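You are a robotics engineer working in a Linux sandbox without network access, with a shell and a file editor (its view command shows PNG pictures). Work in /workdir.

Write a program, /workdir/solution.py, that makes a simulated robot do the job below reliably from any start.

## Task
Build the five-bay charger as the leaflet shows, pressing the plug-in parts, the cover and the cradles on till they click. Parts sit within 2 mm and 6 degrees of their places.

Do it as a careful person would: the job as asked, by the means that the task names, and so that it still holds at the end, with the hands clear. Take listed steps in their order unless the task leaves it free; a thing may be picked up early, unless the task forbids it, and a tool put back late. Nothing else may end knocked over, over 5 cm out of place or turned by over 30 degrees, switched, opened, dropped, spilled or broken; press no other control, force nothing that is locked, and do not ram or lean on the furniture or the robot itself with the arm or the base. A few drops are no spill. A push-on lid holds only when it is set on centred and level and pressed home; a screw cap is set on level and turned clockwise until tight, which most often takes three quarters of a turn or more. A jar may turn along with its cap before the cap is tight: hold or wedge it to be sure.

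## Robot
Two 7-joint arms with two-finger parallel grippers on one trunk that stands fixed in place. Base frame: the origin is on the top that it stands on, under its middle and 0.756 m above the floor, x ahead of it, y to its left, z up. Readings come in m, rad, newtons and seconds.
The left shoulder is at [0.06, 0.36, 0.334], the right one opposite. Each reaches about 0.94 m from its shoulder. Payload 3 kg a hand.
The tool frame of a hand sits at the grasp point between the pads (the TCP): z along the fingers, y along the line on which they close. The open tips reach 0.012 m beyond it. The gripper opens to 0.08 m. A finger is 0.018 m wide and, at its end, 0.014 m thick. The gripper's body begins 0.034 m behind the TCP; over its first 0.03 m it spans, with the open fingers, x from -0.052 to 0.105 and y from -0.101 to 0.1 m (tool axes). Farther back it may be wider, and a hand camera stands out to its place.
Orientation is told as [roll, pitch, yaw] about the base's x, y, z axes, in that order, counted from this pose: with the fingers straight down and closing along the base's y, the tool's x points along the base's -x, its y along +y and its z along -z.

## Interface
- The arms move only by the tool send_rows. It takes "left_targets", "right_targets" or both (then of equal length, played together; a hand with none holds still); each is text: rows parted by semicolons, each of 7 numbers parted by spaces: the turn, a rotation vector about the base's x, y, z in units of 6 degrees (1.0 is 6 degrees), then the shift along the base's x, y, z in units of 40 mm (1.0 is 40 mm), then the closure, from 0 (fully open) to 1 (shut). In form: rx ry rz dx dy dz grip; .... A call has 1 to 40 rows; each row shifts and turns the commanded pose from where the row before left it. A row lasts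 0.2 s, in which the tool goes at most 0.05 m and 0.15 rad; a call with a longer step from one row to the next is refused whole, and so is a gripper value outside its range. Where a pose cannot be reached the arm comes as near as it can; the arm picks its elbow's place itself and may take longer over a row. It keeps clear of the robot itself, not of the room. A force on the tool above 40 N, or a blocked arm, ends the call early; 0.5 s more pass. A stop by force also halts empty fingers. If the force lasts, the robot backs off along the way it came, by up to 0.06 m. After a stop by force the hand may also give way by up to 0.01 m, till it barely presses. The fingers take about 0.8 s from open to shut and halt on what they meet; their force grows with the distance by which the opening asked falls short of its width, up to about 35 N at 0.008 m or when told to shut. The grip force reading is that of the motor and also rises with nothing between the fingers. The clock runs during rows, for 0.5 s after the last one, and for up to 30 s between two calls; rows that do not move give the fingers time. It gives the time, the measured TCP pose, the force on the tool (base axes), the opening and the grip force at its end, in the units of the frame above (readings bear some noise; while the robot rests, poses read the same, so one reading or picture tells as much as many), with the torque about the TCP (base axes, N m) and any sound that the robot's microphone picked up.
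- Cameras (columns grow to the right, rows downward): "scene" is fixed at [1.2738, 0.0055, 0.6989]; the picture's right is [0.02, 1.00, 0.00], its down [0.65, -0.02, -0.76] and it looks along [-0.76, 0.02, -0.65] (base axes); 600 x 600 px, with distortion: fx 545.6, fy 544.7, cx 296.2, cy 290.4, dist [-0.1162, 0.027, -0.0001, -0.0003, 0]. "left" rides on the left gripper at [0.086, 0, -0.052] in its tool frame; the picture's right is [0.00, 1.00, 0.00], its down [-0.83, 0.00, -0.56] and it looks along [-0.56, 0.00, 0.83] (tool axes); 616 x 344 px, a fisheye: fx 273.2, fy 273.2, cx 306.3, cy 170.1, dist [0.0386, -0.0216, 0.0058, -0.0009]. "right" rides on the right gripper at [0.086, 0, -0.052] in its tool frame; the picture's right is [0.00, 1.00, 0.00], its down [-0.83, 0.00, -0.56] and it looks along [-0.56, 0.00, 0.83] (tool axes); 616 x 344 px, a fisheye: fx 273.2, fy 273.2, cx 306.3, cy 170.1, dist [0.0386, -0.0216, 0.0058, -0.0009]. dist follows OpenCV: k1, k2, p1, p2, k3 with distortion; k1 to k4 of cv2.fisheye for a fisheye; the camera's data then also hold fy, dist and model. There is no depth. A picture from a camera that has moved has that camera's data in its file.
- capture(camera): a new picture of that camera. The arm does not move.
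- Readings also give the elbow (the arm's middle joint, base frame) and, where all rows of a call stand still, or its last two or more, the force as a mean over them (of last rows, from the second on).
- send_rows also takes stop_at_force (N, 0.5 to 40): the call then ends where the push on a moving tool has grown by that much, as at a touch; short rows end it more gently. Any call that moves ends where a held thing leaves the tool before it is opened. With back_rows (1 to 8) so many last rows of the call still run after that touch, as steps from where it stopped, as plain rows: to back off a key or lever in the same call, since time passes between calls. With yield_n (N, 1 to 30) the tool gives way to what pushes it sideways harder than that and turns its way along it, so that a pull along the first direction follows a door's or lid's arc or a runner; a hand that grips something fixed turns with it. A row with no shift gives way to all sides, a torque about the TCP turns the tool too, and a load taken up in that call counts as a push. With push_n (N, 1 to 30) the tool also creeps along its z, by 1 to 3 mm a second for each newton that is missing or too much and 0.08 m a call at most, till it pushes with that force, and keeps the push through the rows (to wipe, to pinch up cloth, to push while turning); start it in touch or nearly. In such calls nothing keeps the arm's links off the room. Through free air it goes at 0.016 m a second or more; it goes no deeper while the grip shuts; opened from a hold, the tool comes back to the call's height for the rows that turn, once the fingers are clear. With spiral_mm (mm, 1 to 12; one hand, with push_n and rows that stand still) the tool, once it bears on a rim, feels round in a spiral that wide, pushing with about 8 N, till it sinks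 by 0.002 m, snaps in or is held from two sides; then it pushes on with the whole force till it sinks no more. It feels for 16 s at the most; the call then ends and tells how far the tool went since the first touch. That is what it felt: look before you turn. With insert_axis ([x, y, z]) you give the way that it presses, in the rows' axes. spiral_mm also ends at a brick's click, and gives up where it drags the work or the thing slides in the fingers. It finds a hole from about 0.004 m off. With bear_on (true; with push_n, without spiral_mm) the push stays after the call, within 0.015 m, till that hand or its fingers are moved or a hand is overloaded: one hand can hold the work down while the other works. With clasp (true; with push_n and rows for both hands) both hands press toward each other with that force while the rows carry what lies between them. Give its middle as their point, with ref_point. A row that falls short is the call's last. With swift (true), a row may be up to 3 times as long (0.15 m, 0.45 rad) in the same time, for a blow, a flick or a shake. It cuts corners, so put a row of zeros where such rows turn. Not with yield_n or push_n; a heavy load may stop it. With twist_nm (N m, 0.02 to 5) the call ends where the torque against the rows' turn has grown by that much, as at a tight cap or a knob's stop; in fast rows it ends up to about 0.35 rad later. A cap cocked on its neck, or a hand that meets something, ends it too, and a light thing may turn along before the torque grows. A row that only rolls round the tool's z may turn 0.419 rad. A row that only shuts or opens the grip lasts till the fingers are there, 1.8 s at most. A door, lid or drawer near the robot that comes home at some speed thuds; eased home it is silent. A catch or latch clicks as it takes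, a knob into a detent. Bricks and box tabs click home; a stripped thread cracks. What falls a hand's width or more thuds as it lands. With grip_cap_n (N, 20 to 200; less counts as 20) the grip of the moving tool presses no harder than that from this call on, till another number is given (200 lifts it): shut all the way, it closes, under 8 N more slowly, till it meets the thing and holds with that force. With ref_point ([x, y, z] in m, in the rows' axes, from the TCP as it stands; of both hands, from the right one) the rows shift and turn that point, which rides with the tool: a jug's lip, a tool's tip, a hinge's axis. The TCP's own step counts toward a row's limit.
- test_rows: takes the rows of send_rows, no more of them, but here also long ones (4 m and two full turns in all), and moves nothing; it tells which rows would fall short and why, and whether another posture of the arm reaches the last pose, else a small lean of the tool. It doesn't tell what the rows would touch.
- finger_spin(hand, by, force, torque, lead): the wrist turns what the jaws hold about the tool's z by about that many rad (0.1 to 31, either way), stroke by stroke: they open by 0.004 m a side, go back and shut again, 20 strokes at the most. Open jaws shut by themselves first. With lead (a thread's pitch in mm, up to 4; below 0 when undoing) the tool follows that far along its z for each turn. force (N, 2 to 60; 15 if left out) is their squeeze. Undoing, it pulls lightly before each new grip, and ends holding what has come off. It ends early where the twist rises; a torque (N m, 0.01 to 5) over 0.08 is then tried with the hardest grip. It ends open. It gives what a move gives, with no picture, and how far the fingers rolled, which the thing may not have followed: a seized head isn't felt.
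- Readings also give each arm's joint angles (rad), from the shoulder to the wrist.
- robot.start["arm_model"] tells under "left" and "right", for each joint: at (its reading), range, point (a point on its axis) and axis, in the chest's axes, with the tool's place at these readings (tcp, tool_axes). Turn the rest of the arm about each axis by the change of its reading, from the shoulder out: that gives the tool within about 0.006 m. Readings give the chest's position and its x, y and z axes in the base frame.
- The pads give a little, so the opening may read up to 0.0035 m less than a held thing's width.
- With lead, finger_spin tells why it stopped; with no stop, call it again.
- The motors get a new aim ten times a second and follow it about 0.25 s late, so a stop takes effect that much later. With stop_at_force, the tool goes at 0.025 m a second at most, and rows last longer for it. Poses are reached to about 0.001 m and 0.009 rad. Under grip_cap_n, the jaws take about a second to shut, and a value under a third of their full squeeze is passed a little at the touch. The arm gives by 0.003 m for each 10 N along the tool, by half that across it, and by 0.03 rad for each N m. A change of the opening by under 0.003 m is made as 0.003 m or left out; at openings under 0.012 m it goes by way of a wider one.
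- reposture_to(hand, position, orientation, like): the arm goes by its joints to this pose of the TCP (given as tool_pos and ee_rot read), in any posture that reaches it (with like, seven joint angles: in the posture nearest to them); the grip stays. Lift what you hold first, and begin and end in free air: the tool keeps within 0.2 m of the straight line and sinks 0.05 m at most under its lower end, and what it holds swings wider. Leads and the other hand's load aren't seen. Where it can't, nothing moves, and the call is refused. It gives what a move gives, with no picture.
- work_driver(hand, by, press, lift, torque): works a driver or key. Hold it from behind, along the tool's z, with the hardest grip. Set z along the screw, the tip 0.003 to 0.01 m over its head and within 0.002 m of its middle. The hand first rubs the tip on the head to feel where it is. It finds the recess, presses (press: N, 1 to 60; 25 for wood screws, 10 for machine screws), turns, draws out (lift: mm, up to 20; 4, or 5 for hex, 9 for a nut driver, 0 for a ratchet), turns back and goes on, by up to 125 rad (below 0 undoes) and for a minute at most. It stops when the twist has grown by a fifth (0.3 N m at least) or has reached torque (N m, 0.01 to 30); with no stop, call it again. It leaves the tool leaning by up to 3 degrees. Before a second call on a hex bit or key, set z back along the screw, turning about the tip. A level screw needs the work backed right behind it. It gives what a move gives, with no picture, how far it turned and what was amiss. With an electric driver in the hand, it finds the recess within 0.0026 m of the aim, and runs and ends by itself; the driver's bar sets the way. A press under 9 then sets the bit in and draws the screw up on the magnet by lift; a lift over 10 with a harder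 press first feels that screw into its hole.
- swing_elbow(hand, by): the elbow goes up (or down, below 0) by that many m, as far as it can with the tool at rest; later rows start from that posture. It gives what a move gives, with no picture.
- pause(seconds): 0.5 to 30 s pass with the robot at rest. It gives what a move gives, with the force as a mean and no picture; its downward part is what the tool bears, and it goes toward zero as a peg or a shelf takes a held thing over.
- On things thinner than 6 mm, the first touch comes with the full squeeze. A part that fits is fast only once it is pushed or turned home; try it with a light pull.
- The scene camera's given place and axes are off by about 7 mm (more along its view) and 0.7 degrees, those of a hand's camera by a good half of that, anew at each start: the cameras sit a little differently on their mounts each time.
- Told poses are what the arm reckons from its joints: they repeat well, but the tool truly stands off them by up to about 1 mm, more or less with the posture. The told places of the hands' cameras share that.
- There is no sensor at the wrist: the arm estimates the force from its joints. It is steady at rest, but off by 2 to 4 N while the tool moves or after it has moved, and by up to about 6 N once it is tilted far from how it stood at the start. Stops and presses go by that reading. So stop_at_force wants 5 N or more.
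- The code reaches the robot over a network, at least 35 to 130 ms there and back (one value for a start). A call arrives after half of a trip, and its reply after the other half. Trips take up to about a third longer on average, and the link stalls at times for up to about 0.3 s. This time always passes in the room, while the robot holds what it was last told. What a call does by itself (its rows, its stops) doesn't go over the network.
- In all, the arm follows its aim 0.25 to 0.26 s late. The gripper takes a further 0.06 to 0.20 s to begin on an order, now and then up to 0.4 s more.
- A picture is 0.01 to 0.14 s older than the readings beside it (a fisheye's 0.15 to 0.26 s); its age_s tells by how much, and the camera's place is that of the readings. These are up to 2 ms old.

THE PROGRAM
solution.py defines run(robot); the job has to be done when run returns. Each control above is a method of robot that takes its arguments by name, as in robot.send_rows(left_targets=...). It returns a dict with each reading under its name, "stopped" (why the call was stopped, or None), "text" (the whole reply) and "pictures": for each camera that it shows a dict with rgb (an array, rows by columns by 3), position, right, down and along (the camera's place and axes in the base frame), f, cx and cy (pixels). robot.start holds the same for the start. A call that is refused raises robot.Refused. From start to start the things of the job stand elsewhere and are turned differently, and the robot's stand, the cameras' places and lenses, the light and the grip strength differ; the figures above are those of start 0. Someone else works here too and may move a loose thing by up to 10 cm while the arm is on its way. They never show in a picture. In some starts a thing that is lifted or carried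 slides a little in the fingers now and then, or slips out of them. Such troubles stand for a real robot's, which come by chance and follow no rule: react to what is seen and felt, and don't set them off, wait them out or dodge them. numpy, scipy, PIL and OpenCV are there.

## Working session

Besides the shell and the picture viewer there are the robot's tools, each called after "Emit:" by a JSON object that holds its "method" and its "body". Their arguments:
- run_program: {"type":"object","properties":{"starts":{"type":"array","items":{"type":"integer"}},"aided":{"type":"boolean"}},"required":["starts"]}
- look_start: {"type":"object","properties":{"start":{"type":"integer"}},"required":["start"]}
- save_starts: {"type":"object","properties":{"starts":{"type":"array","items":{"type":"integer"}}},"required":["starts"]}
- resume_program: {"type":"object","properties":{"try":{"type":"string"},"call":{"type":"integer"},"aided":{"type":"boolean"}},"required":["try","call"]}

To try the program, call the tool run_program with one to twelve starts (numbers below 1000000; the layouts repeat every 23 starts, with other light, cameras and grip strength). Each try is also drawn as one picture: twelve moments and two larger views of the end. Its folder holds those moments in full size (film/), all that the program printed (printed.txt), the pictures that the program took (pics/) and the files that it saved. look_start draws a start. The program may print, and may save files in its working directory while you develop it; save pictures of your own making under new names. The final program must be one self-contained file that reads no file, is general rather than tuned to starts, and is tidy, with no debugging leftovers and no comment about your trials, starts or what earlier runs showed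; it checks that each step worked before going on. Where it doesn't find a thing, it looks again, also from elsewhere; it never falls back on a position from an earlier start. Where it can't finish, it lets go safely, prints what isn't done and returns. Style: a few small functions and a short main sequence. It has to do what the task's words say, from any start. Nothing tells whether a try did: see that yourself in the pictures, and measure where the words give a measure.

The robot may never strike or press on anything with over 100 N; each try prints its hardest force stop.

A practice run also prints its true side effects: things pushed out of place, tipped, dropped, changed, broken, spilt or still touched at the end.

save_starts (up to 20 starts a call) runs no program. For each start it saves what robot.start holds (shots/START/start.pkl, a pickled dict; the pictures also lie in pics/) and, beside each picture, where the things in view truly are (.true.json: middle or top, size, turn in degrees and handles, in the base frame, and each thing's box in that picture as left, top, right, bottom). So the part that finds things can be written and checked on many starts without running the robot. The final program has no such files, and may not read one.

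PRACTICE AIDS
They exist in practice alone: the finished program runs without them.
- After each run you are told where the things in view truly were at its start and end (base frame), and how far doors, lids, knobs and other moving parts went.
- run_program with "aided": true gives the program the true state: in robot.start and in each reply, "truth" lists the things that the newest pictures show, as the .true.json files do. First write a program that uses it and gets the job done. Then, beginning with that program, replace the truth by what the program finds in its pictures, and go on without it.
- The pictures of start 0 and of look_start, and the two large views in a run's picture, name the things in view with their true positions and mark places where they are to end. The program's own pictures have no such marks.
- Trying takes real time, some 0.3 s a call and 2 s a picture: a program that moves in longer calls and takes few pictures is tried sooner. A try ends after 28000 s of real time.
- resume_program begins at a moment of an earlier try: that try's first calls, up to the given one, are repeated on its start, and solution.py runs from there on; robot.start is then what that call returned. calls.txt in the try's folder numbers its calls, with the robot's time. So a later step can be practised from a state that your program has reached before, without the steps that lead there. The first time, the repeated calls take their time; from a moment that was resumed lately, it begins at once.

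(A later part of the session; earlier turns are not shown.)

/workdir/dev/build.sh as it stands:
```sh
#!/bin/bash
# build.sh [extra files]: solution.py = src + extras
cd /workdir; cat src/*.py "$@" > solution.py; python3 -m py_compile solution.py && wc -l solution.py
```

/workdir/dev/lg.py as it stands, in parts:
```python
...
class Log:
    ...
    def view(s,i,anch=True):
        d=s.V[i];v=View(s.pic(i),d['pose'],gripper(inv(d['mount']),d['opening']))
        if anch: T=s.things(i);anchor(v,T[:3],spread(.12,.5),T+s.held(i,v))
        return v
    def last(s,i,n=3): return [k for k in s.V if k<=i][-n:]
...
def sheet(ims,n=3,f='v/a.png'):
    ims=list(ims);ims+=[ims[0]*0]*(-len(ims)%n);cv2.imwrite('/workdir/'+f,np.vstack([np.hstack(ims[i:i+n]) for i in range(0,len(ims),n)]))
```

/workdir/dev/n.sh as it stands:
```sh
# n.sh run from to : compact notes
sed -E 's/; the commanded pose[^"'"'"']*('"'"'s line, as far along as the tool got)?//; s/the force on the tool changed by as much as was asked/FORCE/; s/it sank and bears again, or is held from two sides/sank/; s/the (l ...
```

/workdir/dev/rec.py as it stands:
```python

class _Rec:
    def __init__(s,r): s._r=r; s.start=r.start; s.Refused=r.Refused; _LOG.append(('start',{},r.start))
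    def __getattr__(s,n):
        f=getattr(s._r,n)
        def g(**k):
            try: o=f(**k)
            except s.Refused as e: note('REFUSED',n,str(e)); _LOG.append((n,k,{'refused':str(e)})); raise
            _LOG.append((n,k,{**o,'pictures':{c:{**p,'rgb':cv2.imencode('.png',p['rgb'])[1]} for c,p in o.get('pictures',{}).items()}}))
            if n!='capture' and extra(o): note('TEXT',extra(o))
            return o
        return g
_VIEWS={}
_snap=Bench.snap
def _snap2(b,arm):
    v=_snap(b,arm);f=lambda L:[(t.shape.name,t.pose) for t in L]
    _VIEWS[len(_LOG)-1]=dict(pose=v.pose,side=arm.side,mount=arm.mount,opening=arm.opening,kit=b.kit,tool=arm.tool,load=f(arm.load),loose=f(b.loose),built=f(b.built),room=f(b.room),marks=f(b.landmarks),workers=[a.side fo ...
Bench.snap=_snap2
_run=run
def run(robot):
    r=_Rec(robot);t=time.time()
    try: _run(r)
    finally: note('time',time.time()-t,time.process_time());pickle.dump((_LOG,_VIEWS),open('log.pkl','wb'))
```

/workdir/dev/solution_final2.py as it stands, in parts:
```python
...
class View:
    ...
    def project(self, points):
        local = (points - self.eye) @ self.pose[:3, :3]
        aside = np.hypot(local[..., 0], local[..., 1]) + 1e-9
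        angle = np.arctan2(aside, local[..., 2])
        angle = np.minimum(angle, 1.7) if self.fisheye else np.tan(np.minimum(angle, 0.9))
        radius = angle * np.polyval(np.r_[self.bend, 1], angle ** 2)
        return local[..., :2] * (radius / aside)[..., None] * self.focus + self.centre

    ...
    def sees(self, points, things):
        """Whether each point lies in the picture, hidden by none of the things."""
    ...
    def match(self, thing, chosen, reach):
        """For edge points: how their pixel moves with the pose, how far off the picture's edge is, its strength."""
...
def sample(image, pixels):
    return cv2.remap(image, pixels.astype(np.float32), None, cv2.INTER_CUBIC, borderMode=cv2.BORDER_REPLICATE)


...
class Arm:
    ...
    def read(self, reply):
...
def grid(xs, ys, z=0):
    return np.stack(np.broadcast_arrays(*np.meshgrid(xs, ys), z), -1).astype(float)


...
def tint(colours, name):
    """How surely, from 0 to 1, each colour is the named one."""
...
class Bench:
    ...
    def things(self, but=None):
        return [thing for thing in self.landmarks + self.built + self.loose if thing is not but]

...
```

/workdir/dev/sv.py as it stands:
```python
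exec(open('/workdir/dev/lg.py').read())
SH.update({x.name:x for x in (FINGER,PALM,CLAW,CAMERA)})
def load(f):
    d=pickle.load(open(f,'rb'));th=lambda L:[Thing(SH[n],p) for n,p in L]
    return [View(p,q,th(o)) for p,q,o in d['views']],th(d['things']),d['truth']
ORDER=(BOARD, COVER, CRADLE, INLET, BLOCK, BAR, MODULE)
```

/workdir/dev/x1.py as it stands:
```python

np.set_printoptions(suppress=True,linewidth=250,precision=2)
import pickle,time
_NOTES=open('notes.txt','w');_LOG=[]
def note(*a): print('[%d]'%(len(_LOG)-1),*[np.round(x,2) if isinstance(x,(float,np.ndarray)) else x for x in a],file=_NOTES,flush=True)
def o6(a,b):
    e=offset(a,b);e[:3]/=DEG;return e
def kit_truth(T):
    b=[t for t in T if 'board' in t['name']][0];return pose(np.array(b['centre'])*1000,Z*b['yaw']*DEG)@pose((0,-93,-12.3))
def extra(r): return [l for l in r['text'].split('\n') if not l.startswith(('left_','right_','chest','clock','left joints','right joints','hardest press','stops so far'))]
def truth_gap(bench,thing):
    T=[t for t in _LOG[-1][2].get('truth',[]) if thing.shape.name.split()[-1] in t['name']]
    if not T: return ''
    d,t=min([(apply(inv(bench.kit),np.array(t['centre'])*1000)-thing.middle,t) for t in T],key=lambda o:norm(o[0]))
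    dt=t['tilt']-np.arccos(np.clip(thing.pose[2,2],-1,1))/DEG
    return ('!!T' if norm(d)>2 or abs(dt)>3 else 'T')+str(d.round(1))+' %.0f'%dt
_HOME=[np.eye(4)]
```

```bash
cd /workdir; bash dev/build.sh dev/x1.py dev/rec.py
```

```text
1665 solution.py
```

Emit:
{"method": "run_program", "body": {"starts": [4824,6916]}}

```text
start 4824: the program ran to its end; ended at 2391 s after 1402 calls; force stops 1, the hardest at 40 N; side effects: none; picture: runs/049_start4824/film.png
truly, at the start (base frame, m): power inlet middle [0.467, -0.267, 0.011], turned 29.0 degrees; ballast bar middle [0.464, -0.024, 0.008], turned -146.0 degrees; ballast bar middle [0.845, 0.108, 0.008], turned -86.0 degrees; charger circuit board middle [0.649, -0.049, 0.016], turned 14.0 degrees; contact block middle [0.826, -0.165, 0.009], turned -139.0 degrees; contact block middle [0.889, 0.02, 0.009], turned 55.0 degrees; contact block middle [1.021, 0.028, 0.0], turned -13.0 degrees; contact block middle [0.838, -0.027, 0.009], turned -166.0 degrees; contact block middle [0.807, -0.058, 0.009], turned -30.0 degrees; controller module middle [0.964, 0.084, 0.01], turned 130.0 degrees; charger cover middle [0.629, 0.032, 0.017], turned 14.0 degrees; charger cradle middle [0.503, -0.205, 0.018], turned 14.0 degrees; charger cradle middle [0.434, -0.195, 0.018], turned -111.0 degrees; charger cradle middle [0.371, -0.238, 0.018], turned 14.0 degrees; charger cradle middle [0.764, -0.203, 0.015], turned 142.0 degrees; charger cradle middle [0.328, -0.088, 0.018], turned -114.0 degrees
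truly, at the end (base frame, m): power inlet middle [0.79, -0.111, 0.016], turned 14.0 degrees; charger circuit board middle [0.673, -0.139, 0.021], turned 13.0 degrees; contact block middle [0.761, -0.112, 0.032], turned -167.0 degrees; contact block middle [0.671, -0.133, 0.032], turned 13.0 degrees; contact block middle [0.627, -0.144, 0.032], turned -166.0 degrees; contact block middle [0.582, -0.155, 0.032], turned -166.0 degrees; contact block middle [0.716, -0.123, 0.032], turned -167.0 degrees; charger cover middle [0.672, -0.14, 0.029], turned 14.0 degrees; charger cradle middle [0.762, -0.118, 0.049], turned 13.0 degrees; charger cradle middle [0.583, -0.161, 0.049], turned 14.0 degrees; charger cradle middle [0.717, -0.129, 0.049], turned 13.0 degrees; charger cradle middle [0.672, -0.14, 0.049], turned 13.0 degrees; charger cradle middle [0.628, -0.15, 0.049], turned 13.0 degrees
Setback: the ballast bar no longer lies where it was.
Setback: the contact block slipped out of the fingers.
The charger is built.

start 6916: the program ran to its end; ended at 3058 s after 1634 calls; force stops 0; side effects: none; picture: runs/049_start6916/film.png
truly, at the start (base frame, m): power inlet middle [0.463, -0.057, 0.013], turned -42.0 degrees; ballast bar middle [0.342, 0.117, 0.011], turned -3.0 degrees; ballast bar middle [0.599, 0.468, 0.011], turned -112.0 degrees; charger circuit board middle [0.518, 0.205, 0.018], turned 48.0 degrees; contact block middle [0.621, 0.321, 0.012], turned -132.0 degrees; contact block middle [0.781, 0.223, 0.004], turned -128.0 degrees; contact block middle [0.63, 0.284, 0.012], turned 50.0 degrees; contact block middle [0.79, 0.325, 0.012], turned -41.0 degrees; contact block middle [0.721, 0.214, 0.012], turned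 19.0 degrees; controller module middle [0.726, 0.434, 0.013], turned 26.0 degrees; charger cover middle [0.456, 0.262, 0.02], turned 48.0 degrees; charger cradle middle [0.575, -0.001, 0.017], turned 83.0 degrees; charger cradle middle [0.258, -0.05, 0.017], turned 0.0 degrees; charger cradle middle [0.438, -0.144, 0.019], turned -172.0 degrees; charger cradle middle [0.392, 0.024, 0.02], turned -103.0 degrees; charger cradle middle [0.269, 0.058, 0.02], turned -165.0 degrees
truly, at the end (base frame, m): power inlet middle [0.667, 0.232, 0.018], turned 48.0 degrees; charger circuit board middle [0.586, 0.143, 0.024], turned 48.0 degrees; contact block middle [0.621, 0.321, 0.012], turned -132.0 degrees; contact block middle [0.781, 0.223, 0.004], turned -128.0 degrees; contact block middle [0.63, 0.284, 0.012], turned 50.0 degrees; contact block middle [0.79, 0.325, 0.012], turned -41.0 degrees; contact block middle [0.722, 0.214, 0.012], turned 19.0 degrees; controller module middle [0.579, 0.119, 0.029], turned 48.0 degrees; charger cover middle [0.456, 0.262, 0.02], turned 48.0 degrees; charger cradle middle [0.575, -0.001, 0.017], turned 83.0 degrees; charger cradle middle [0.258, -0.05, 0.017], turned 0.0 degrees; charger cradle middle [0.438, -0.144, 0.019], turned -173.0 degrees; charger cradle middle [0.392, 0.024, 0.02], turned -103.0 degrees; charger cradle middle [0.269, 0.058, 0.02], turned -165.0 degrees
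Setback: no loose contact block is to be seen.
Setback: no loose contact block is to be seen.
Setback: no loose contact block is to be seen.
Setback: no loose contact block is to be seen.
Setback: no loose contact block is to be seen.
Setback: no loose contact block is to be seen.
Setback: no loose contact block is to be seen.
Setback: no loose contact block is to be seen.
Setback: no loose contact block is to be seen.
Stopped, as a contact block could not be built in. Not built in: 5 contact block, 1 cover, 5 cradle.
```

```bash
cd /workdir && bash dev/n.sh 049_start6916 0 480 200 | grep -v -E 'load|line|gripped|down|push' | head -60; grep survey runs/049_start6916/notes.txt | head -3 | sed 's/array(//g; s/np.float64(//g; s/)//g; s/  */ /g' | cut -c1-900; echo; bash dev/n.sh 049_start4824 0 99999 250 | grep -B6 -A3 -E 'TROUBLE|40 N|above' | cut -c1-250
```

```text
[18] cal left .67 [-0 -.01 0 -1.59 -1.39 6.73] [0 0 0 11.45 5.18 6.21]
[32] cal right .75 [-0 -.01 .01 -1.66 1.76 -.51] [0 0 -0 -.15 -.41 -.45]
[71] inspect power inlet [-232.27 -42.37 7.35] 16 ([-232.2, -42.2, 7.6], .84
[71] plan 4.63 left 14.0 [0 0 -7.] twist 0 tilt [0, 0, 0] [120.9 0 5.] [0 0 1.]
[75] last look [.04 -.11 .09 -.29 .43 -.49] .83 .84 126
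[96] SEATED power inlet [-.09 1.56 .58 -.14 .01 -.09] .72
[102] inspect ballast bar [-184.27 164.1 4.93] 16 ([-184.2, 163.8, 4.7], .72
[102] plan 6.49 left 16.0 [0 0 -12.] twist 0 tilt [0, 0, 0] [50 0 2.5] [0 0 1.]
[105] last look [.14 .19 -.1 .3 .14 .06] .7 .72 90
[126] SEATED ballast bar [-.08 -.28 -.07 -.58 -.07 .51] .73
[133] inspect ballast bar [249.15 209.08 5.05] 16 ([249.3, 208.8, 5.], .71
[133] plan 8.39 left 70.0 [0 0 -13.] twist 0 tilt [10, 10, 10] [-50 0 2.5] [0 0 1.]
[136] last look [.07 -.01 .01 .07 -.14 -.13] .7 .71 116
[161] SEATED ballast bar [-1.06 .4 -.2 -.02 -.7 .12] .62
[167] inspect board [.11 93.16 11.99] 16 ([-.1, 93.5, 12.3], .54
[167] plan 4.26 left 14.6 [0 0 -10.] twist 0 tilt [1, 0, 0] [0 0 13.] [0 0 1.]
[170] last look [.36 -.06 .02 .12 -.09 -.12] .52 .54 331
[193] SEATED board [.05 .01 .01 .53 -.38 .25] .54
[199] inspect module [309.02 92.02 6.97] 16 ([309., 92., 7.], .72
[199] plan 4.37 left 22.0 [0 0 -8.] twist 0 tilt [0, 0, 0] [-23 -11 21.6] [0 0 1.]
[203] last look [-.25 .05 -.18 -.08 .06 -.16] .56 .72 83
[215] TEXT ["stop 11: FORCE"]
[216] TEXT ['went: [-.0029, .0008, -.0014]', 'stop 12: sank']
[217] spiral [-.45 -1.03 .47 -3.49 .87 2.66] [.5 .9 -1.]
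[218] TEXT ['heard: snap']
[228] SEATED module [-.02 .93 -.11 .23 .02 .46] .56
[234] inspect block [0 0 .] 130 ([133.1, 63.2, 6.], .69 ([4.2, -62.2, 6.1], .53 ([-25.7, -57.9, 7.1], .47 ([20.6, -57.7, 7.1], .47
[276] inspect block [0 0 .] 130 ([133 , 63.3, 6.1], .69 ([3.7, -62.1, 6.1], .49 ([-14.8, -58.1, 7.2], .48 ([20.7, -57.5, 7.1], .46 ([-31.8, -60.1, 6.1], .4
[384] TROUBLE no loose block is to be seen
[390] inspect block [0 0 .] 130 ([132.9, 63.2, 6.1], .68 ([3.3, -59.1, 7.1], .49 ([-25.5, -58 , 7.1], .48 ([20.6, -57.8, 7.1], .46
[432] inspect block [0 0 .] 130 ([132.9, 63.2, 6.1], .67 ([-16.7, -61.4, 6.1], .48 ([5.6, -62.3, 6.1], .46 ([-31.7, -59.2, 7.1], .43 ([20.3, -57.8, 7.1], .42
[65] survey ('circuit board', [ 0., 93., 12.], 0.48 ('cover', [ 0., 177., 14.], 0.7 ('cradle', [-276., 179., 14.], 0.66 ('cradle', [-219., 65., 14.], 0.64 ('cradle', [-364., 115., 10.], 0.63 ('cradle', [-313., -81., 12.], 0.59 ('cradle', [-115., -87., 11.], 0.58 ('power inlet', [-232., -42., 7.], 0.88 ('ballast bar', [-184., 164., 5.], 0.81 ('ballast bar', [249., 209., 5.], 0.8 ('controller module', [309., 92., 7.], 0.71
[270] survey ('cover', [ 0., 177., 14.], 0.72 ('cradle', [-276., 179., 14.], 0.72 ('cradle', [-364., 115., 10.], 0.63 ('cradle', [-115., -87., 11.], 0.58 ('cradle', [-313., -81., 13.], 0.58 ('cradle', [-353., 161., 19.], 0.36
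[312] survey ('cover', [ 0., 177., 14.], 0.68 ('cradle', [-276., 179., 14.], 0.69 ('cradle', [-115., -88., 11.], 0.6 ('cradle', [-364., 115., 10.], 0.59 ('cradle', [-314., -82., 12.], 0.55

[99] cal right .8 [-0 -.01 -0 -1.84 .01 4.09] [0 0 0 -2.18 -7.04 -5.32]
[113] cal left .73 [-0 0 -0 -2.92 .23 5.63] [0 0 .01 .33 -.34 .92]
[156] tray [0 0 -3.58 1.58 1.96 .66]
[162] inspect power inlet [-63.24 -95.68 2.06] 16 ([-63.5, -95 , 1.], .72
[162] plan 17.12 right 14.0 [1.5 0 -7.] twist 0 tilt [20, 20, 20] [-283.62 173.72 11.] [0 -1 .]
[170] last look [-.02 -.2 .13 -.93 -.22 -.14] .41 .72 125
[172] TEXT ['stop 1: the force on the tool passed its limit at 40 N (the readings are from after the stop']
[172] gripped 14.0 13.8 [.53 .58 .21] [0 -1.1 -.8]
[178] load [.04 -.01 0 -.13 -.04 -.17] .6 13.8 
[178] line [-.02 .06 -.34 .02 .65 -12.07] .0
--
[248] spiral [.07 .13 -.04 .97 -1.15 -.08] [.8 0 -.8]
[250] push [.07 .13 -.04 1.37 -.95 -.08] [.5 -.2 -.6]
[263] SEATED power inlet [-.06 2.17 .41 .46 .35 -.69] .63
[269] inspect ballast bar [-170.48 162.34 4.98] 16 ([-170.3, 162.3, 5.2], .72
[269] plan 6.1 right 16.0 [0 0 -12.] twist 0 tilt [0, 0, 0] [50 0 2.5] [0 0 1.]
[277] last look [.07 -.07 -.14 .15 -.21 -.32] .2 .72 101
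[277] TROUBLE the ballast bar no longer lies where it was
[290] inspect ballast bar [-170.28 162.27 5.22] 16 ([-170.5, 162.3, 5.], .75
[290] plan 7.13 right 16.0 [-3 0 -14.] twist 0 tilt [10, 10, 10] [50 0 2.5] [0 0 1.]
[296] last look [-.01 -.05 .02 -.21 .04 -.05] .36 .75 101
--
[835] plan 23.98 right 24.3 [4.5 0 -10.] twist 0 tilt [30, 30, 30] [205.33 143.07 6.] [0 1 .]
[838] last look [.06 .14 .37 .27 -.35 -.09] .82 .72 138
[840] gripped 24.3 23.0 [.13 .03 .87] [1.8 -1.1 .7]
[848] load [.01 -0 0 -.14 .17 -.22] .45 23.0 
[848] line [.12 .27 -.09 -.86 -.26 -13.32] .53
[849] TEXT ['stop 4: the held thing left the tool']
[849] TROUBLE the block slipped out of the fingers
[859] inspect block [200.41 139.33 .] 130 ([213.8, 137.3, 6.1], .72
[865] inspect block [213.82 137.33 6.06] 16 ([213.9, 137.5, 6.4], .67
[865] plan 15.82 right 14.0 [3 0 -14.] twist 0 tilt [30, 60, 50] [238 -15.52 8.95] [0 .17 .98]
```

```bash
cd /workdir && export OMP_NUM_THREADS=1 OPENBLAS_NUM_THREADS=1 && cat > /tmp/t4.py <<'E'
exec(open('/workdir/dev/lg.py').read())
G=Log('049_start6916');ks=G.last(65,15);print([(k,G.V[k]['side']) for k in ks+G.last(234)])
ims=[]
for k in (ks[10],G.last(32)[1]):
    v=G.view(k,False);ims+=[v.picture['rgb'][...,::-1],cv2.cvtColor((255*tint(v.image,'orange')).astype(np.uint8),cv2.COLOR_GRAY2BGR)]
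    for p in ((100,120,0),(133,63,6),(-300,0,0),(200,100,0)): print(G.V[k]['side'],p,sample(v.image,v.project(np.array([[p]],float))))
sheet(ims,2)
E
python3 /tmp/t4.py
```

```text
[(37, 'left'), (39, 'left'), (41, 'left'), (43, 'left'), (45, 'left'), (47, 'left'), (49, 'left'), (51, 'left'), (53, 'left'), (55, 'left'), (57, 'left'), (59, 'left'), (61, 'left'), (63, 'left'), (65, 'left'), (230, 'left'), (232, 'left'), (234, 'left')]
left (100, 120, 0) [[[182.81 158.17 128.81]]]
left (133, 63, 6) [[[194.6 166.9 136.7]]]
left (-300, 0, 0) [[[103.72 117.76 117.95]]]
left (200, 100, 0) [[[188.17 162.2  133.68]]]
right (100, 120, 0) [[[132.14 132.33 119.49]]]
right (133, 63, 6) [[[200.37 124.12  57.23]]]
right (-300, 0, 0) [[[61.2  62.23 53.71]]]
right (200, 100, 0) [[[155.16 153.84 137.36]]]
```

View /workdir/v/a.png

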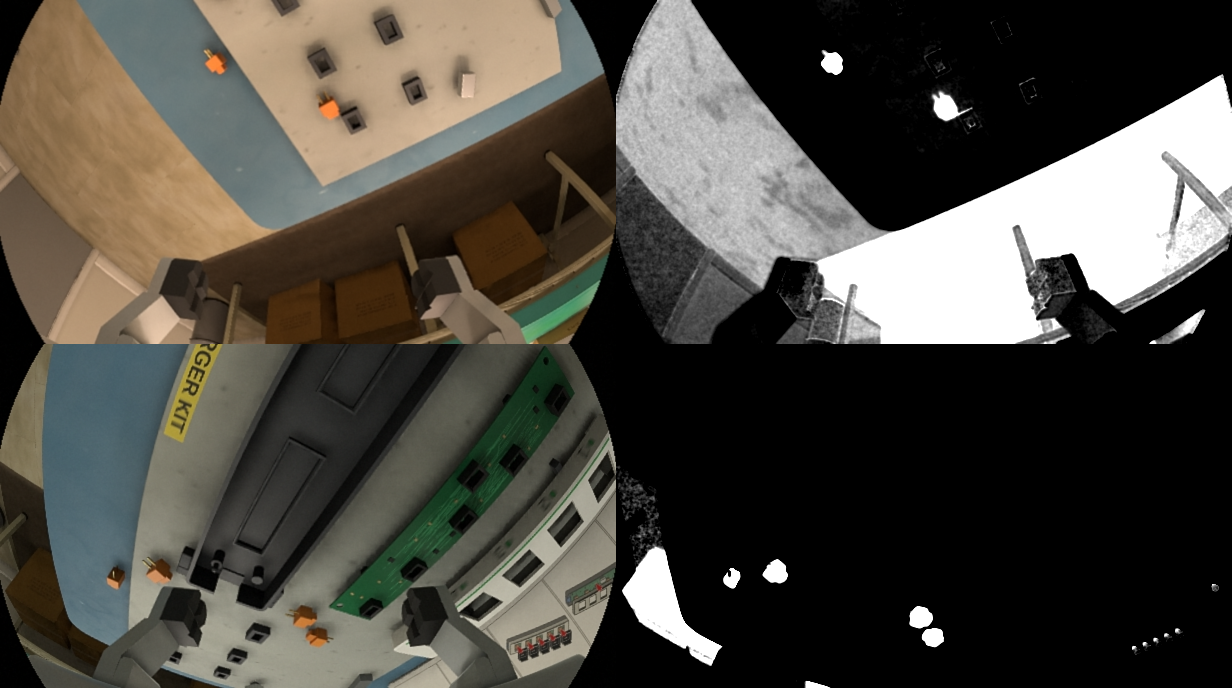

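```bash
cd /workdir && export OMP_NUM_THREADS=1 OPENBLAS_NUM_THREADS=1 && ls runs/*/log.pkl | wc -l; cat > /tmp/t5.py <<'E'
exec(open('/workdir/dev/sv.py').read())
P=grid(np.arange(-340,341,10),np.arange(-70,221,10)).reshape(-1,3)
def col(v,T):
    s=v.sees(P,T)
    if s.sum()<30: return None
    c=np.median(sample(v.image,v.project(P)[None])[0,s],0);return [np.log(c[0]/c[1]),np.log(c[2]/c[1]),c[1]]
A=[]
for f in sorted(glob.glob('/tmp/sv/*')):
    V,T,tr=load(f);c=np.array([x for x in (col(v,T) for v in V) if x]);A.append(np.r_[np.median(c,0),c.std(0)])
A=np.array(A);print(np.percentile(A,[0,10,50,90,100],axis=0))
G=Log('049_start6916')
for s in('left','right'):
    c=np.array([x for x in (col(G.view(k,False),G.things(k)) for k in list(G.V)[:110] if G.V[k]['side']==s) if x]);print(s,np.percentile(c,[0,10,50,90,100],axis=0).T)
E
python3 /tmp/t5.py; ls dev; cat dev/sv0.py dev/sv1.py 2>/dev/null | head -30
```

```text
95
[[ -0.08  -0.13 122.06   0.     0.01   5.75]
 [ -0.06  -0.12 129.89   0.     0.01  10.04]
 [ -0.01  -0.09 146.45   0.     0.01  12.33]
 [  0.03  -0.03 170.98   0.     0.01  17.91]
 [  0.05  -0.01 184.63   0.01   0.02  22.81]]
left [[  0.13   0.14   0.15   0.16   0.18]
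 [ -0.31  -0.24  -0.2   -0.19  -0.18]
 [103.23 122.03 155.06 180.92 201.95]]
right [[ -0.01  -0.01   0.01   0.02   0.02]
 [ -0.15  -0.15  -0.13  -0.11  -0.1 ]
 [118.8  122.15 142.74 159.94 160.88]]
a1.pkl
a1.py
a2.py
a3.py
ba.py
ba19.pkl
bay.py
bias.py
bo.py
build.sh
cal.pkl
cal.py
core0.py
cu.py
d1.py
d2.py
d3.py
d4.py
d5.py
drop.py
dv.py
e1.py
e2.py
e3.py
ed.py
ex_base.py
far.py
far1.py
far2.py
far3.py
far4.py
far5.py
far6.py
far7.py
final.sh
fk.py
found13.pkl
found14.pkl
found17.pkl
found2.pkl
found3.pkl
found4.pkl
found5.pkl
found6.pkl
found8.pkl
found9.pkl
gs.py
half.py
insp.py
k1.py
k2.py
l1.py
l2.py
lg.py
m19.npy
m2.py
m_board.py
n.sh
ortho.py
p2.sh
par.sh
plan1.py
plan2.py
pu.py
q1.py
q2.py
q3.py
q4.py
q5.py
q6.py
q7.py
q8.py
q9.py
r1.py
r2.py
r3.py
rec.py
rec1.py
rec2.py
rec3.py
rec4.py
rec5.py
res.py
seat.py
sfm.py
shapes0.py
sl.py
slide.py
slide2.py
solution_033.py
solution_final1.py
solution_final2.py
sp.py
st.py
sv.py
sv2.py
sv3.py
sv4.py
tr.py
unused.py
where.py
x1.py
x2.py
x3.py
```

```bash
cd /workdir && export OMP_NUM_THREADS=1 OPENBLAS_NUM_THREADS=1 && python3 - <<'E'
import glob,re
L=[l.split() for l in open('runs/048_start4824/calls.txt')]
s=''.join({'send_rows':'s','reposture_to':'r','capture':'C'}.get(l[3],'?') for l in L)
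for m in re.finditer('C[sr]*s{2,}[sr]*',s[:560]): print(m.start()+1,s[:m.start()+1].count('C'),L[m.start()][1],m.group(),end=' | ')
E
ls runs/048_start4824/pics | grep png | sed -n '1,8p;140,143p' | tr '\n' ' '; bash dev/n.sh 049_start4824 380 480 200 | grep -A30 'inspect module' | cut -c1-150 | head -40
```

```text
73 29 124.2 Cssssssssrsr | 167 64 282.4 Csssrrrrrr | 179 66 299.0 Csssrrrrr | 200 70 337.2 Csssrrr | 209 72 348.8 Cssrssrrrrrr | 239 79 400.6 Cssrrrrrr | 258 83 432.1 Csssrrr | 271 87 445.8 Cssrssrrrr | 297 94 486.6 Csssrrrr | 307 96 500.1 Cssrssrrrrrr | 335 103 543.8 Csssr | 346 107 553.8 Cssrsrssrrr | 382 114 626.1 Csssrrrrrr | 394 116 641.2 Cssrsrrrrrr | 407 118 663.7 Csssssrrrrrrrr | 433 122 724.8 Cssrrrrrr | 456 126 782.1 Cssrrrrrrrr | 531 151 928.4 Cssrrs | 551 155 972.4 Cssrrrrrrr | 000_left.png 000_right.png 000_scene.png 006_scene.png 008_right.png 010_right.png 013_right.png 015_right.png 536_left.png 538_left.png 543_left.png 546_left.png [406] inspect module [340.75 145.44 6.98] 16 ([340.8, 145.3, 6.1], .59
[406] plan 5.97 right 22.0 [1.5 0 -10.] twist 0 tilt [28, 30, 30] [-23 -11 21.6] [0 0 1.]
[416] last look [.1 -.16 -.01 -.73 -.81 .3] .47 .59 73
[418] gripped 22.0 20.9 [.54 -.4 -.48] [.2 .1 -.6]
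[426] load [.01 .01 -.01 -.02 -.02 -.02] .46 20.9 
[426] line [.02 .12 -.32 -.5 .43 -13.27] .47
[428] load [.01 0 -.01 -.02 -.05 -.03] .42 20.9 
[428] line [-0 -.09 .12 -.09 .34 .18] .5
[429] TEXT ["stop 10: FORCE"]
[429] down [-.01 .08 -.12 .59 .09 5.52] [.4 -1.4 .9] 
[430] TEXT ['went: [-.004, -.0002, -.0016]', 'stop 12: sank']
[431] spiral [-.12 -.64 .28 -3.11 -.31 3.72] [0 -1.1 -.2]
[432] TEXT ['heard: snap']
[433] push [-.08 -.84 .33 -3.01 -.01 .92] [.4 -3.7 21.2] True [-.23 -.09 -1.]
[444] SEATED module [-6.43 .81 -1.06 -.42 -.42 .49] .47
[444] plan 4.41 right 22.0 [0 0 -8.] twist 0 tilt [6, 0, 0] [-23 -11 21.6] [0 0 1.]
[450] last look [.18 -.19 .13 -1.33 .18 .22] .46 1.0 73
[452] gripped 22.0 21.2 [.11 .6 .56] [-.4 -.1 .6]
[455] push [29.24 4.75 .04 -.21 -3.91 -.68] [-2.8 -.8 21.4] True [-.23 -.09 -1.]
[466] SEATED module [.36 .97 -.19 -.26 .04 .47] .59
[475] inspect block [154.73 47.02 6.01] 16 ([154.7, 47 , 6.1], .7
[475] plan 16.85 right 14.0 [9 0 -8.] twist 0 tilt [10, 10, 10] [-196.92 174.67 6.] [0 1 .]
```

```bash
cd /workdir && python3 - <<'E'
import glob,re,collections
C=collections.defaultdict(list)
for f in sorted(glob.glob('runs/03[0-9]*/notes.txt')+glob.glob('runs/04[2579]*/notes.txt')):
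    part=None;L=open(f).read().split('\n')
    for i,l in enumerate(L):
        m=re.match(r'\[\d+\] inspect (.*?) \[',l)
        if m: part=m.group(1)
        if '] plan ' in l: pl=l
        if '] line ' in l: ln=l
        if '] down ' in l:
            sp=[x for x in L[i+1:i+3] if '] spiral' in x];C[part].append(bool(sp))
            f3=lambda s:' '.join(re.findall(r'\[(.*?)\]',s)[1].split()[3:])
            if sp and part in('controller module','contact block'): print(f[5:-10],part[-6:],pl.split()[4],re.search(r'tilt (\[.*?\])',pl).group(1),'| line',f3(ln),'| down',f3(l),'| sp',f3(sp[0]))
for k,v in C.items(): print(k,sum(v),len(v))
E
```

```text
031_start2307 module 22.0 [10, 10, 10] | line -0.46 0.02 -0.03 | down 0.93 0.07 4.63 | sp -3.17 0.27 3.93
031_start2307  block 12.0 [0, 0, 0] | line 0.27 0.37 -0.23 | down 0. -0.67 4.93 | sp -1.9 1.63 1.43
031_start2309 module 22.0 [0, 0, 0] | line -0.26 0.5 -0.21 | down 0.74 -0.35 5.1 | sp -2.56 0.55 3.9
031_start2309  block 12.0 [0, 0, 0] | line -0.05 -0.45 -0.11 | down 0.04 -0.17 4.11 | sp -2.26 -1.27 2.21
031_start2314 module 22.0 [40, 40, 40] | line -0.32 -0.5 0.61 | down 0.52 0.21 3.95 | sp -3.68 0.51 2.25
031_start2314  block 14.0 [50, 40, 40] | line -0.46 0.15 -0.93 | down 0.52 -0.15 4.29 | sp 0.72 0.15 0.69
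032_start2308 module 14.0 [0, 0, 0] | line -0.12 -0.12 -0.62 | down 0.27 0.26 4.42 | sp -2.53 0.96 0.72
036_start2340 module 14.0 [23, 20, 20] | line 0.43 -0.07 0.03 | down 0.08 -0.54 4.26 | sp -0.42 0.36 2.26
036_start2340  block 12.0 [20, 20, 20] | line -0.35 0.18 0.14 | down 0.62 -0.76 4.65 | sp -2.58 1.44 2.25
037_start2317 module 22.0 [30, 30, 30] | line 0.22 -0.3 -1.05 | down 0.38 1.13 4.43 | sp -2.82 -2.27 2.23
037_start2317  block 14.0 [50, 40, 40] | line 0.22 -0.31 0.24 | down 0.5 0.01 3.93 | sp 0.2 0.01 0.63
037_start2363 module 22.0 [31, 30, 30] | line -0.25 -0.36 0.17 | down 0.67 0.78 4.23 | sp -2.53 -2.02 3.73
042_start106 module 22.0 [23, 20, 20] | line 0.46 -0.15 0.11 | down 0.03 0.18 3.99 | sp -2.37 1.58 0.89
042_start106  block 12.0 [1, 0, 0] | line -0.62 -0.5 0.24 | down 0.06 0.07 4.96 | sp -0.14 0.37 1.36
042_start116 module 22.0 [10, 10, 10] | line -0.4 -0.31 -0.71 | down 0.7 0.25 4.31 | sp -3.2 0.45 0.51
042_start116  block 12.0 [10, 10, 10] | line 0.47 0.11 -0.42 | down 0.58 0.01 4.61 | sp 0.28 -0.29 1.11
042_start117 module 22.0 [0, 0, 0] | line 0.01 0.01 -0.05 | down 0.11 0.13 4.95 | sp -1.49 2.13 4.25
042_start119  block 12.0 [0, 0, 0] | line -0.17 -0.06 -0.34 | down 0.28 -0.01 3.73 | sp -4.62 -0.61 1.63
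042_start120 module 14.0 [0, 0, 0] | line -0.36 -0.38 -0.04 | down 0.39 0.83 4.74 | sp -3.71 1.63 2.54
042_start120  block 14.0 [50, 40, 40] | line -0.39 0.24 0.37 | down 0.66 0. 4.06 | sp 2.36 1.1 1.66
042_start120  block 12.0 [0, 0, 0] | line -0.22 0.39 0.55 | down 0.78 -0.17 3.75 | sp -2.62 -0.67 1.85
042_start120  block 12.0 [0, 0, 0] | line -0.07 0.4 -0.32 | down 0.41 -0.74 4.42 | sp -2.49 1.06 2.32
042_start121 module 22.0 [50, 40, 40] | line -0.22 -0.13 -0.26 | down 0.17 0.03 4.96 | sp 1.07 -1.57 1.96
042_start121 module 22.0 [4, 10, 10] | line 0.4 -0.23 0.41 | down -0.74 -0.19 5.69 | sp -1.64 -1.19 2.69
042_start121  block 12.0 [0, 0, 0] | line 0.27 0.26 -0.36 | down 0.2 -0.37 4.26 | sp -1.3 0.63 1.06
042_start121  block 12.0 [0, 0, 0] | line -0.09 -0. -0.18 | down 0.34 -0.77 4.88 | sp -0.76 -2.17 0.88
042_start122 module 22.0 [10, 10, 10] | line 0.02 -0.21 0.47 | down 0.07 -0.17 4.12 | sp -3.13 0.73 2.62
042_start122  block 12.0 [0, 0, 0] | line 0.55 0.22 -0.96 | down -0.49 -0.75 4.46 | sp -3.09 -1.05 1.96
042_start501 module 22.0 [0, 0, 0] | line 0.06 0.31 0.41 | down 0.08 -0.49 4.08 | sp -3.12 0.01 0.08
042_start501  block 12.0 [0, 0, 0] | line 0.05 -0.27 0.55 | down 0.5 -0.39 6.65 | sp -0.1 1.71 2.25
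042_start501  block 12.0 [0, 0, 0] | line 0.13 -0.67 -0.04 | down 0.42 -0.13 5.34 | sp -0.98 0.67 0.14
045_start4617  block 12.0 [0, 0, 0] | line -0.41 -0.3 -0.36 | down 0.24 0.24 3.76 | sp -2.96 -2.66 1.86
045_start4640 module 22.0 [30, 30, 30] | line -0.15 0.12 -0.8 | down 0.5 0.02 4.79 | sp -1.3 -0.08 0.99
045_start4663 module 22.0 [20, 20, 20] | line 0.17 -0.18 -0.27 | down -0.32 0.08 5.07 | sp 1.48 -1.02 3.37
045_start4663  block 14.0 [50, 40, 40] | line -0.19 0.67 -0.41 | down 0.67 -0.83 4.22 | sp -0.23 -0.33 0.62
045_start4663  block 12.0 [10, 10, 10] | line 0.39 -0.53 0.51 | down 0.44 0.79 4.18 | sp -2.56 -0.31 0.38
047_start4640  block 14.0 [50, 40, 40] | line -0.42 0.16 0.41 | down 1.37 0.02 3.9 | sp -0.53 -2.18 0.9
047_start4663 module 22.0 [22, 20, 20] | line 0.27 0.73 0.57 | down -0.11 0.33 4.36 | sp -1.81 1.43 1.66
047_start4663  block 14.0 [50, 40, 40] | line 0.87 -0.06 0.95 | down -0.5 -0.44 5.89 | sp -2.3 -4.54 1.19
047_start4663  block 14.0 [50, 40, 40] | line -0.95 0.04 -0.25 | down 1.4 -0.05 5.26 | sp -0.6 -3.05 0.36
047_start4686 module 22.0 [32, 30, 30] | line -0.02 -0.01 -0.4 | down 0.11 -0.17 4.3 | sp -1.89 -3.27 1.1
047_start4709 module 22.0 [29, 30, 30] | line 0.3 0.17 0.24 | down -0.15 -0.34 4.87 | sp -2.85 -2.14 3.07
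047_start4709  block 14.0 [50, 40, 40] | line -0.04 0.04 -0.56 | down 0.52 0.03 4.2 | sp 2.12 -0.77 1.9
047_start4709  block 14.0 [50, 40, 40] | line -0.26 -0.39 -0.21 | down 1.01 -0.49 4.4 | sp -0.99 -3.39 1.4
047_start4709  block 12.0 [0, 0, 0] | line -0.43 0.18 -0.7 | down 0.72 -0.26 4.2 | sp -1.28 3.04 1.8
047_start4778 module 22.0 [29, 30, 30] | line -0.43 -0.07 0.55 | down 0.83 -0.07 4.34 | sp -3.37 0.03 1.34
047_start4778  block 14.0 [50, 40, 40] | line 0.3 0.56 0. | down 0.38 -0.65 5.85 | sp 0.08 -0.75 1.25
047_start4801  block 14.0 [50, 40, 40] | line -0.13 0.27 -0.19 | down 0.19 -0.32 4.42 | sp -1.81 -2.62 1.72
047_start4801  block 14.0 [50, 40, 40] | line 0.14 -0.94 0.26 | down -0.31 -0.32 3.64 | sp 1.49 -1.22 0.04
047_start4801  block 12.0 [0, 0, 0] | line 0.03 -0.57 -0.3 | down 0.1 0.2 3.9 | sp -1.4 -0.9 0.5
049_start4824 module 22.0 [28, 30, 30] | line -0.09 0.34 0.18 | down 0.59 0.09 5.52 | sp -3.11 -0.31 3.72
049_start4824  block 14.0 [50, 40, 40] | line -0.26 -0.11 -0.05 | down 0.11 0.07 3.88 | sp -1.69 -3.93 1.48
049_start4824  block 14.0 [50, 40, 40] | line 0.3 -0.16 -0. | down 0.29 -0.08 5.12 | sp -1.41 -2.68 1.52
049_start4824  block 14.0 [50, 40, 40] | line -0.74 0.28 -1.01 | down 0.63 0.08 5.5 | sp 1.13 1.48 1.7
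049_start6916 module 22.0 [0, 0, 0] | line 0.55 0.14 0.23 | down -0.59 0.07 4.06 | sp -3.49 0.87 2.66
power inlet 10 33
ballast bar 4 56
circuit board 1 28
controller module 23 28
contact block 32 122
cover 0 21
cradle 34 106
```

```bash
cd /workdir && python3 - <<'E'
import cv2,glob,numpy as np
F=[f for f in sorted(glob.glob('runs/048_start4824/pics/*.png')) if 382<=int(f.split('/')[-1][:3])<=407];print(F)
I=[cv2.resize(cv2.imread(f)[150:344,200:410],None,fx=2,fy=2,interpolation=cv2.INTER_CUBIC) for f in F[1:4]]
cv2.imwrite('v/a.png',np.hstack(I))
E
```

```text
['runs/048_start4824/pics/383_right.png', 'runs/048_start4824/pics/385_right.png', 'runs/048_start4824/pics/397_left.png', 'runs/048_start4824/pics/399_left.png', 'runs/048_start4824/pics/401_left.png', 'runs/048_start4824/pics/406_left.png']
```

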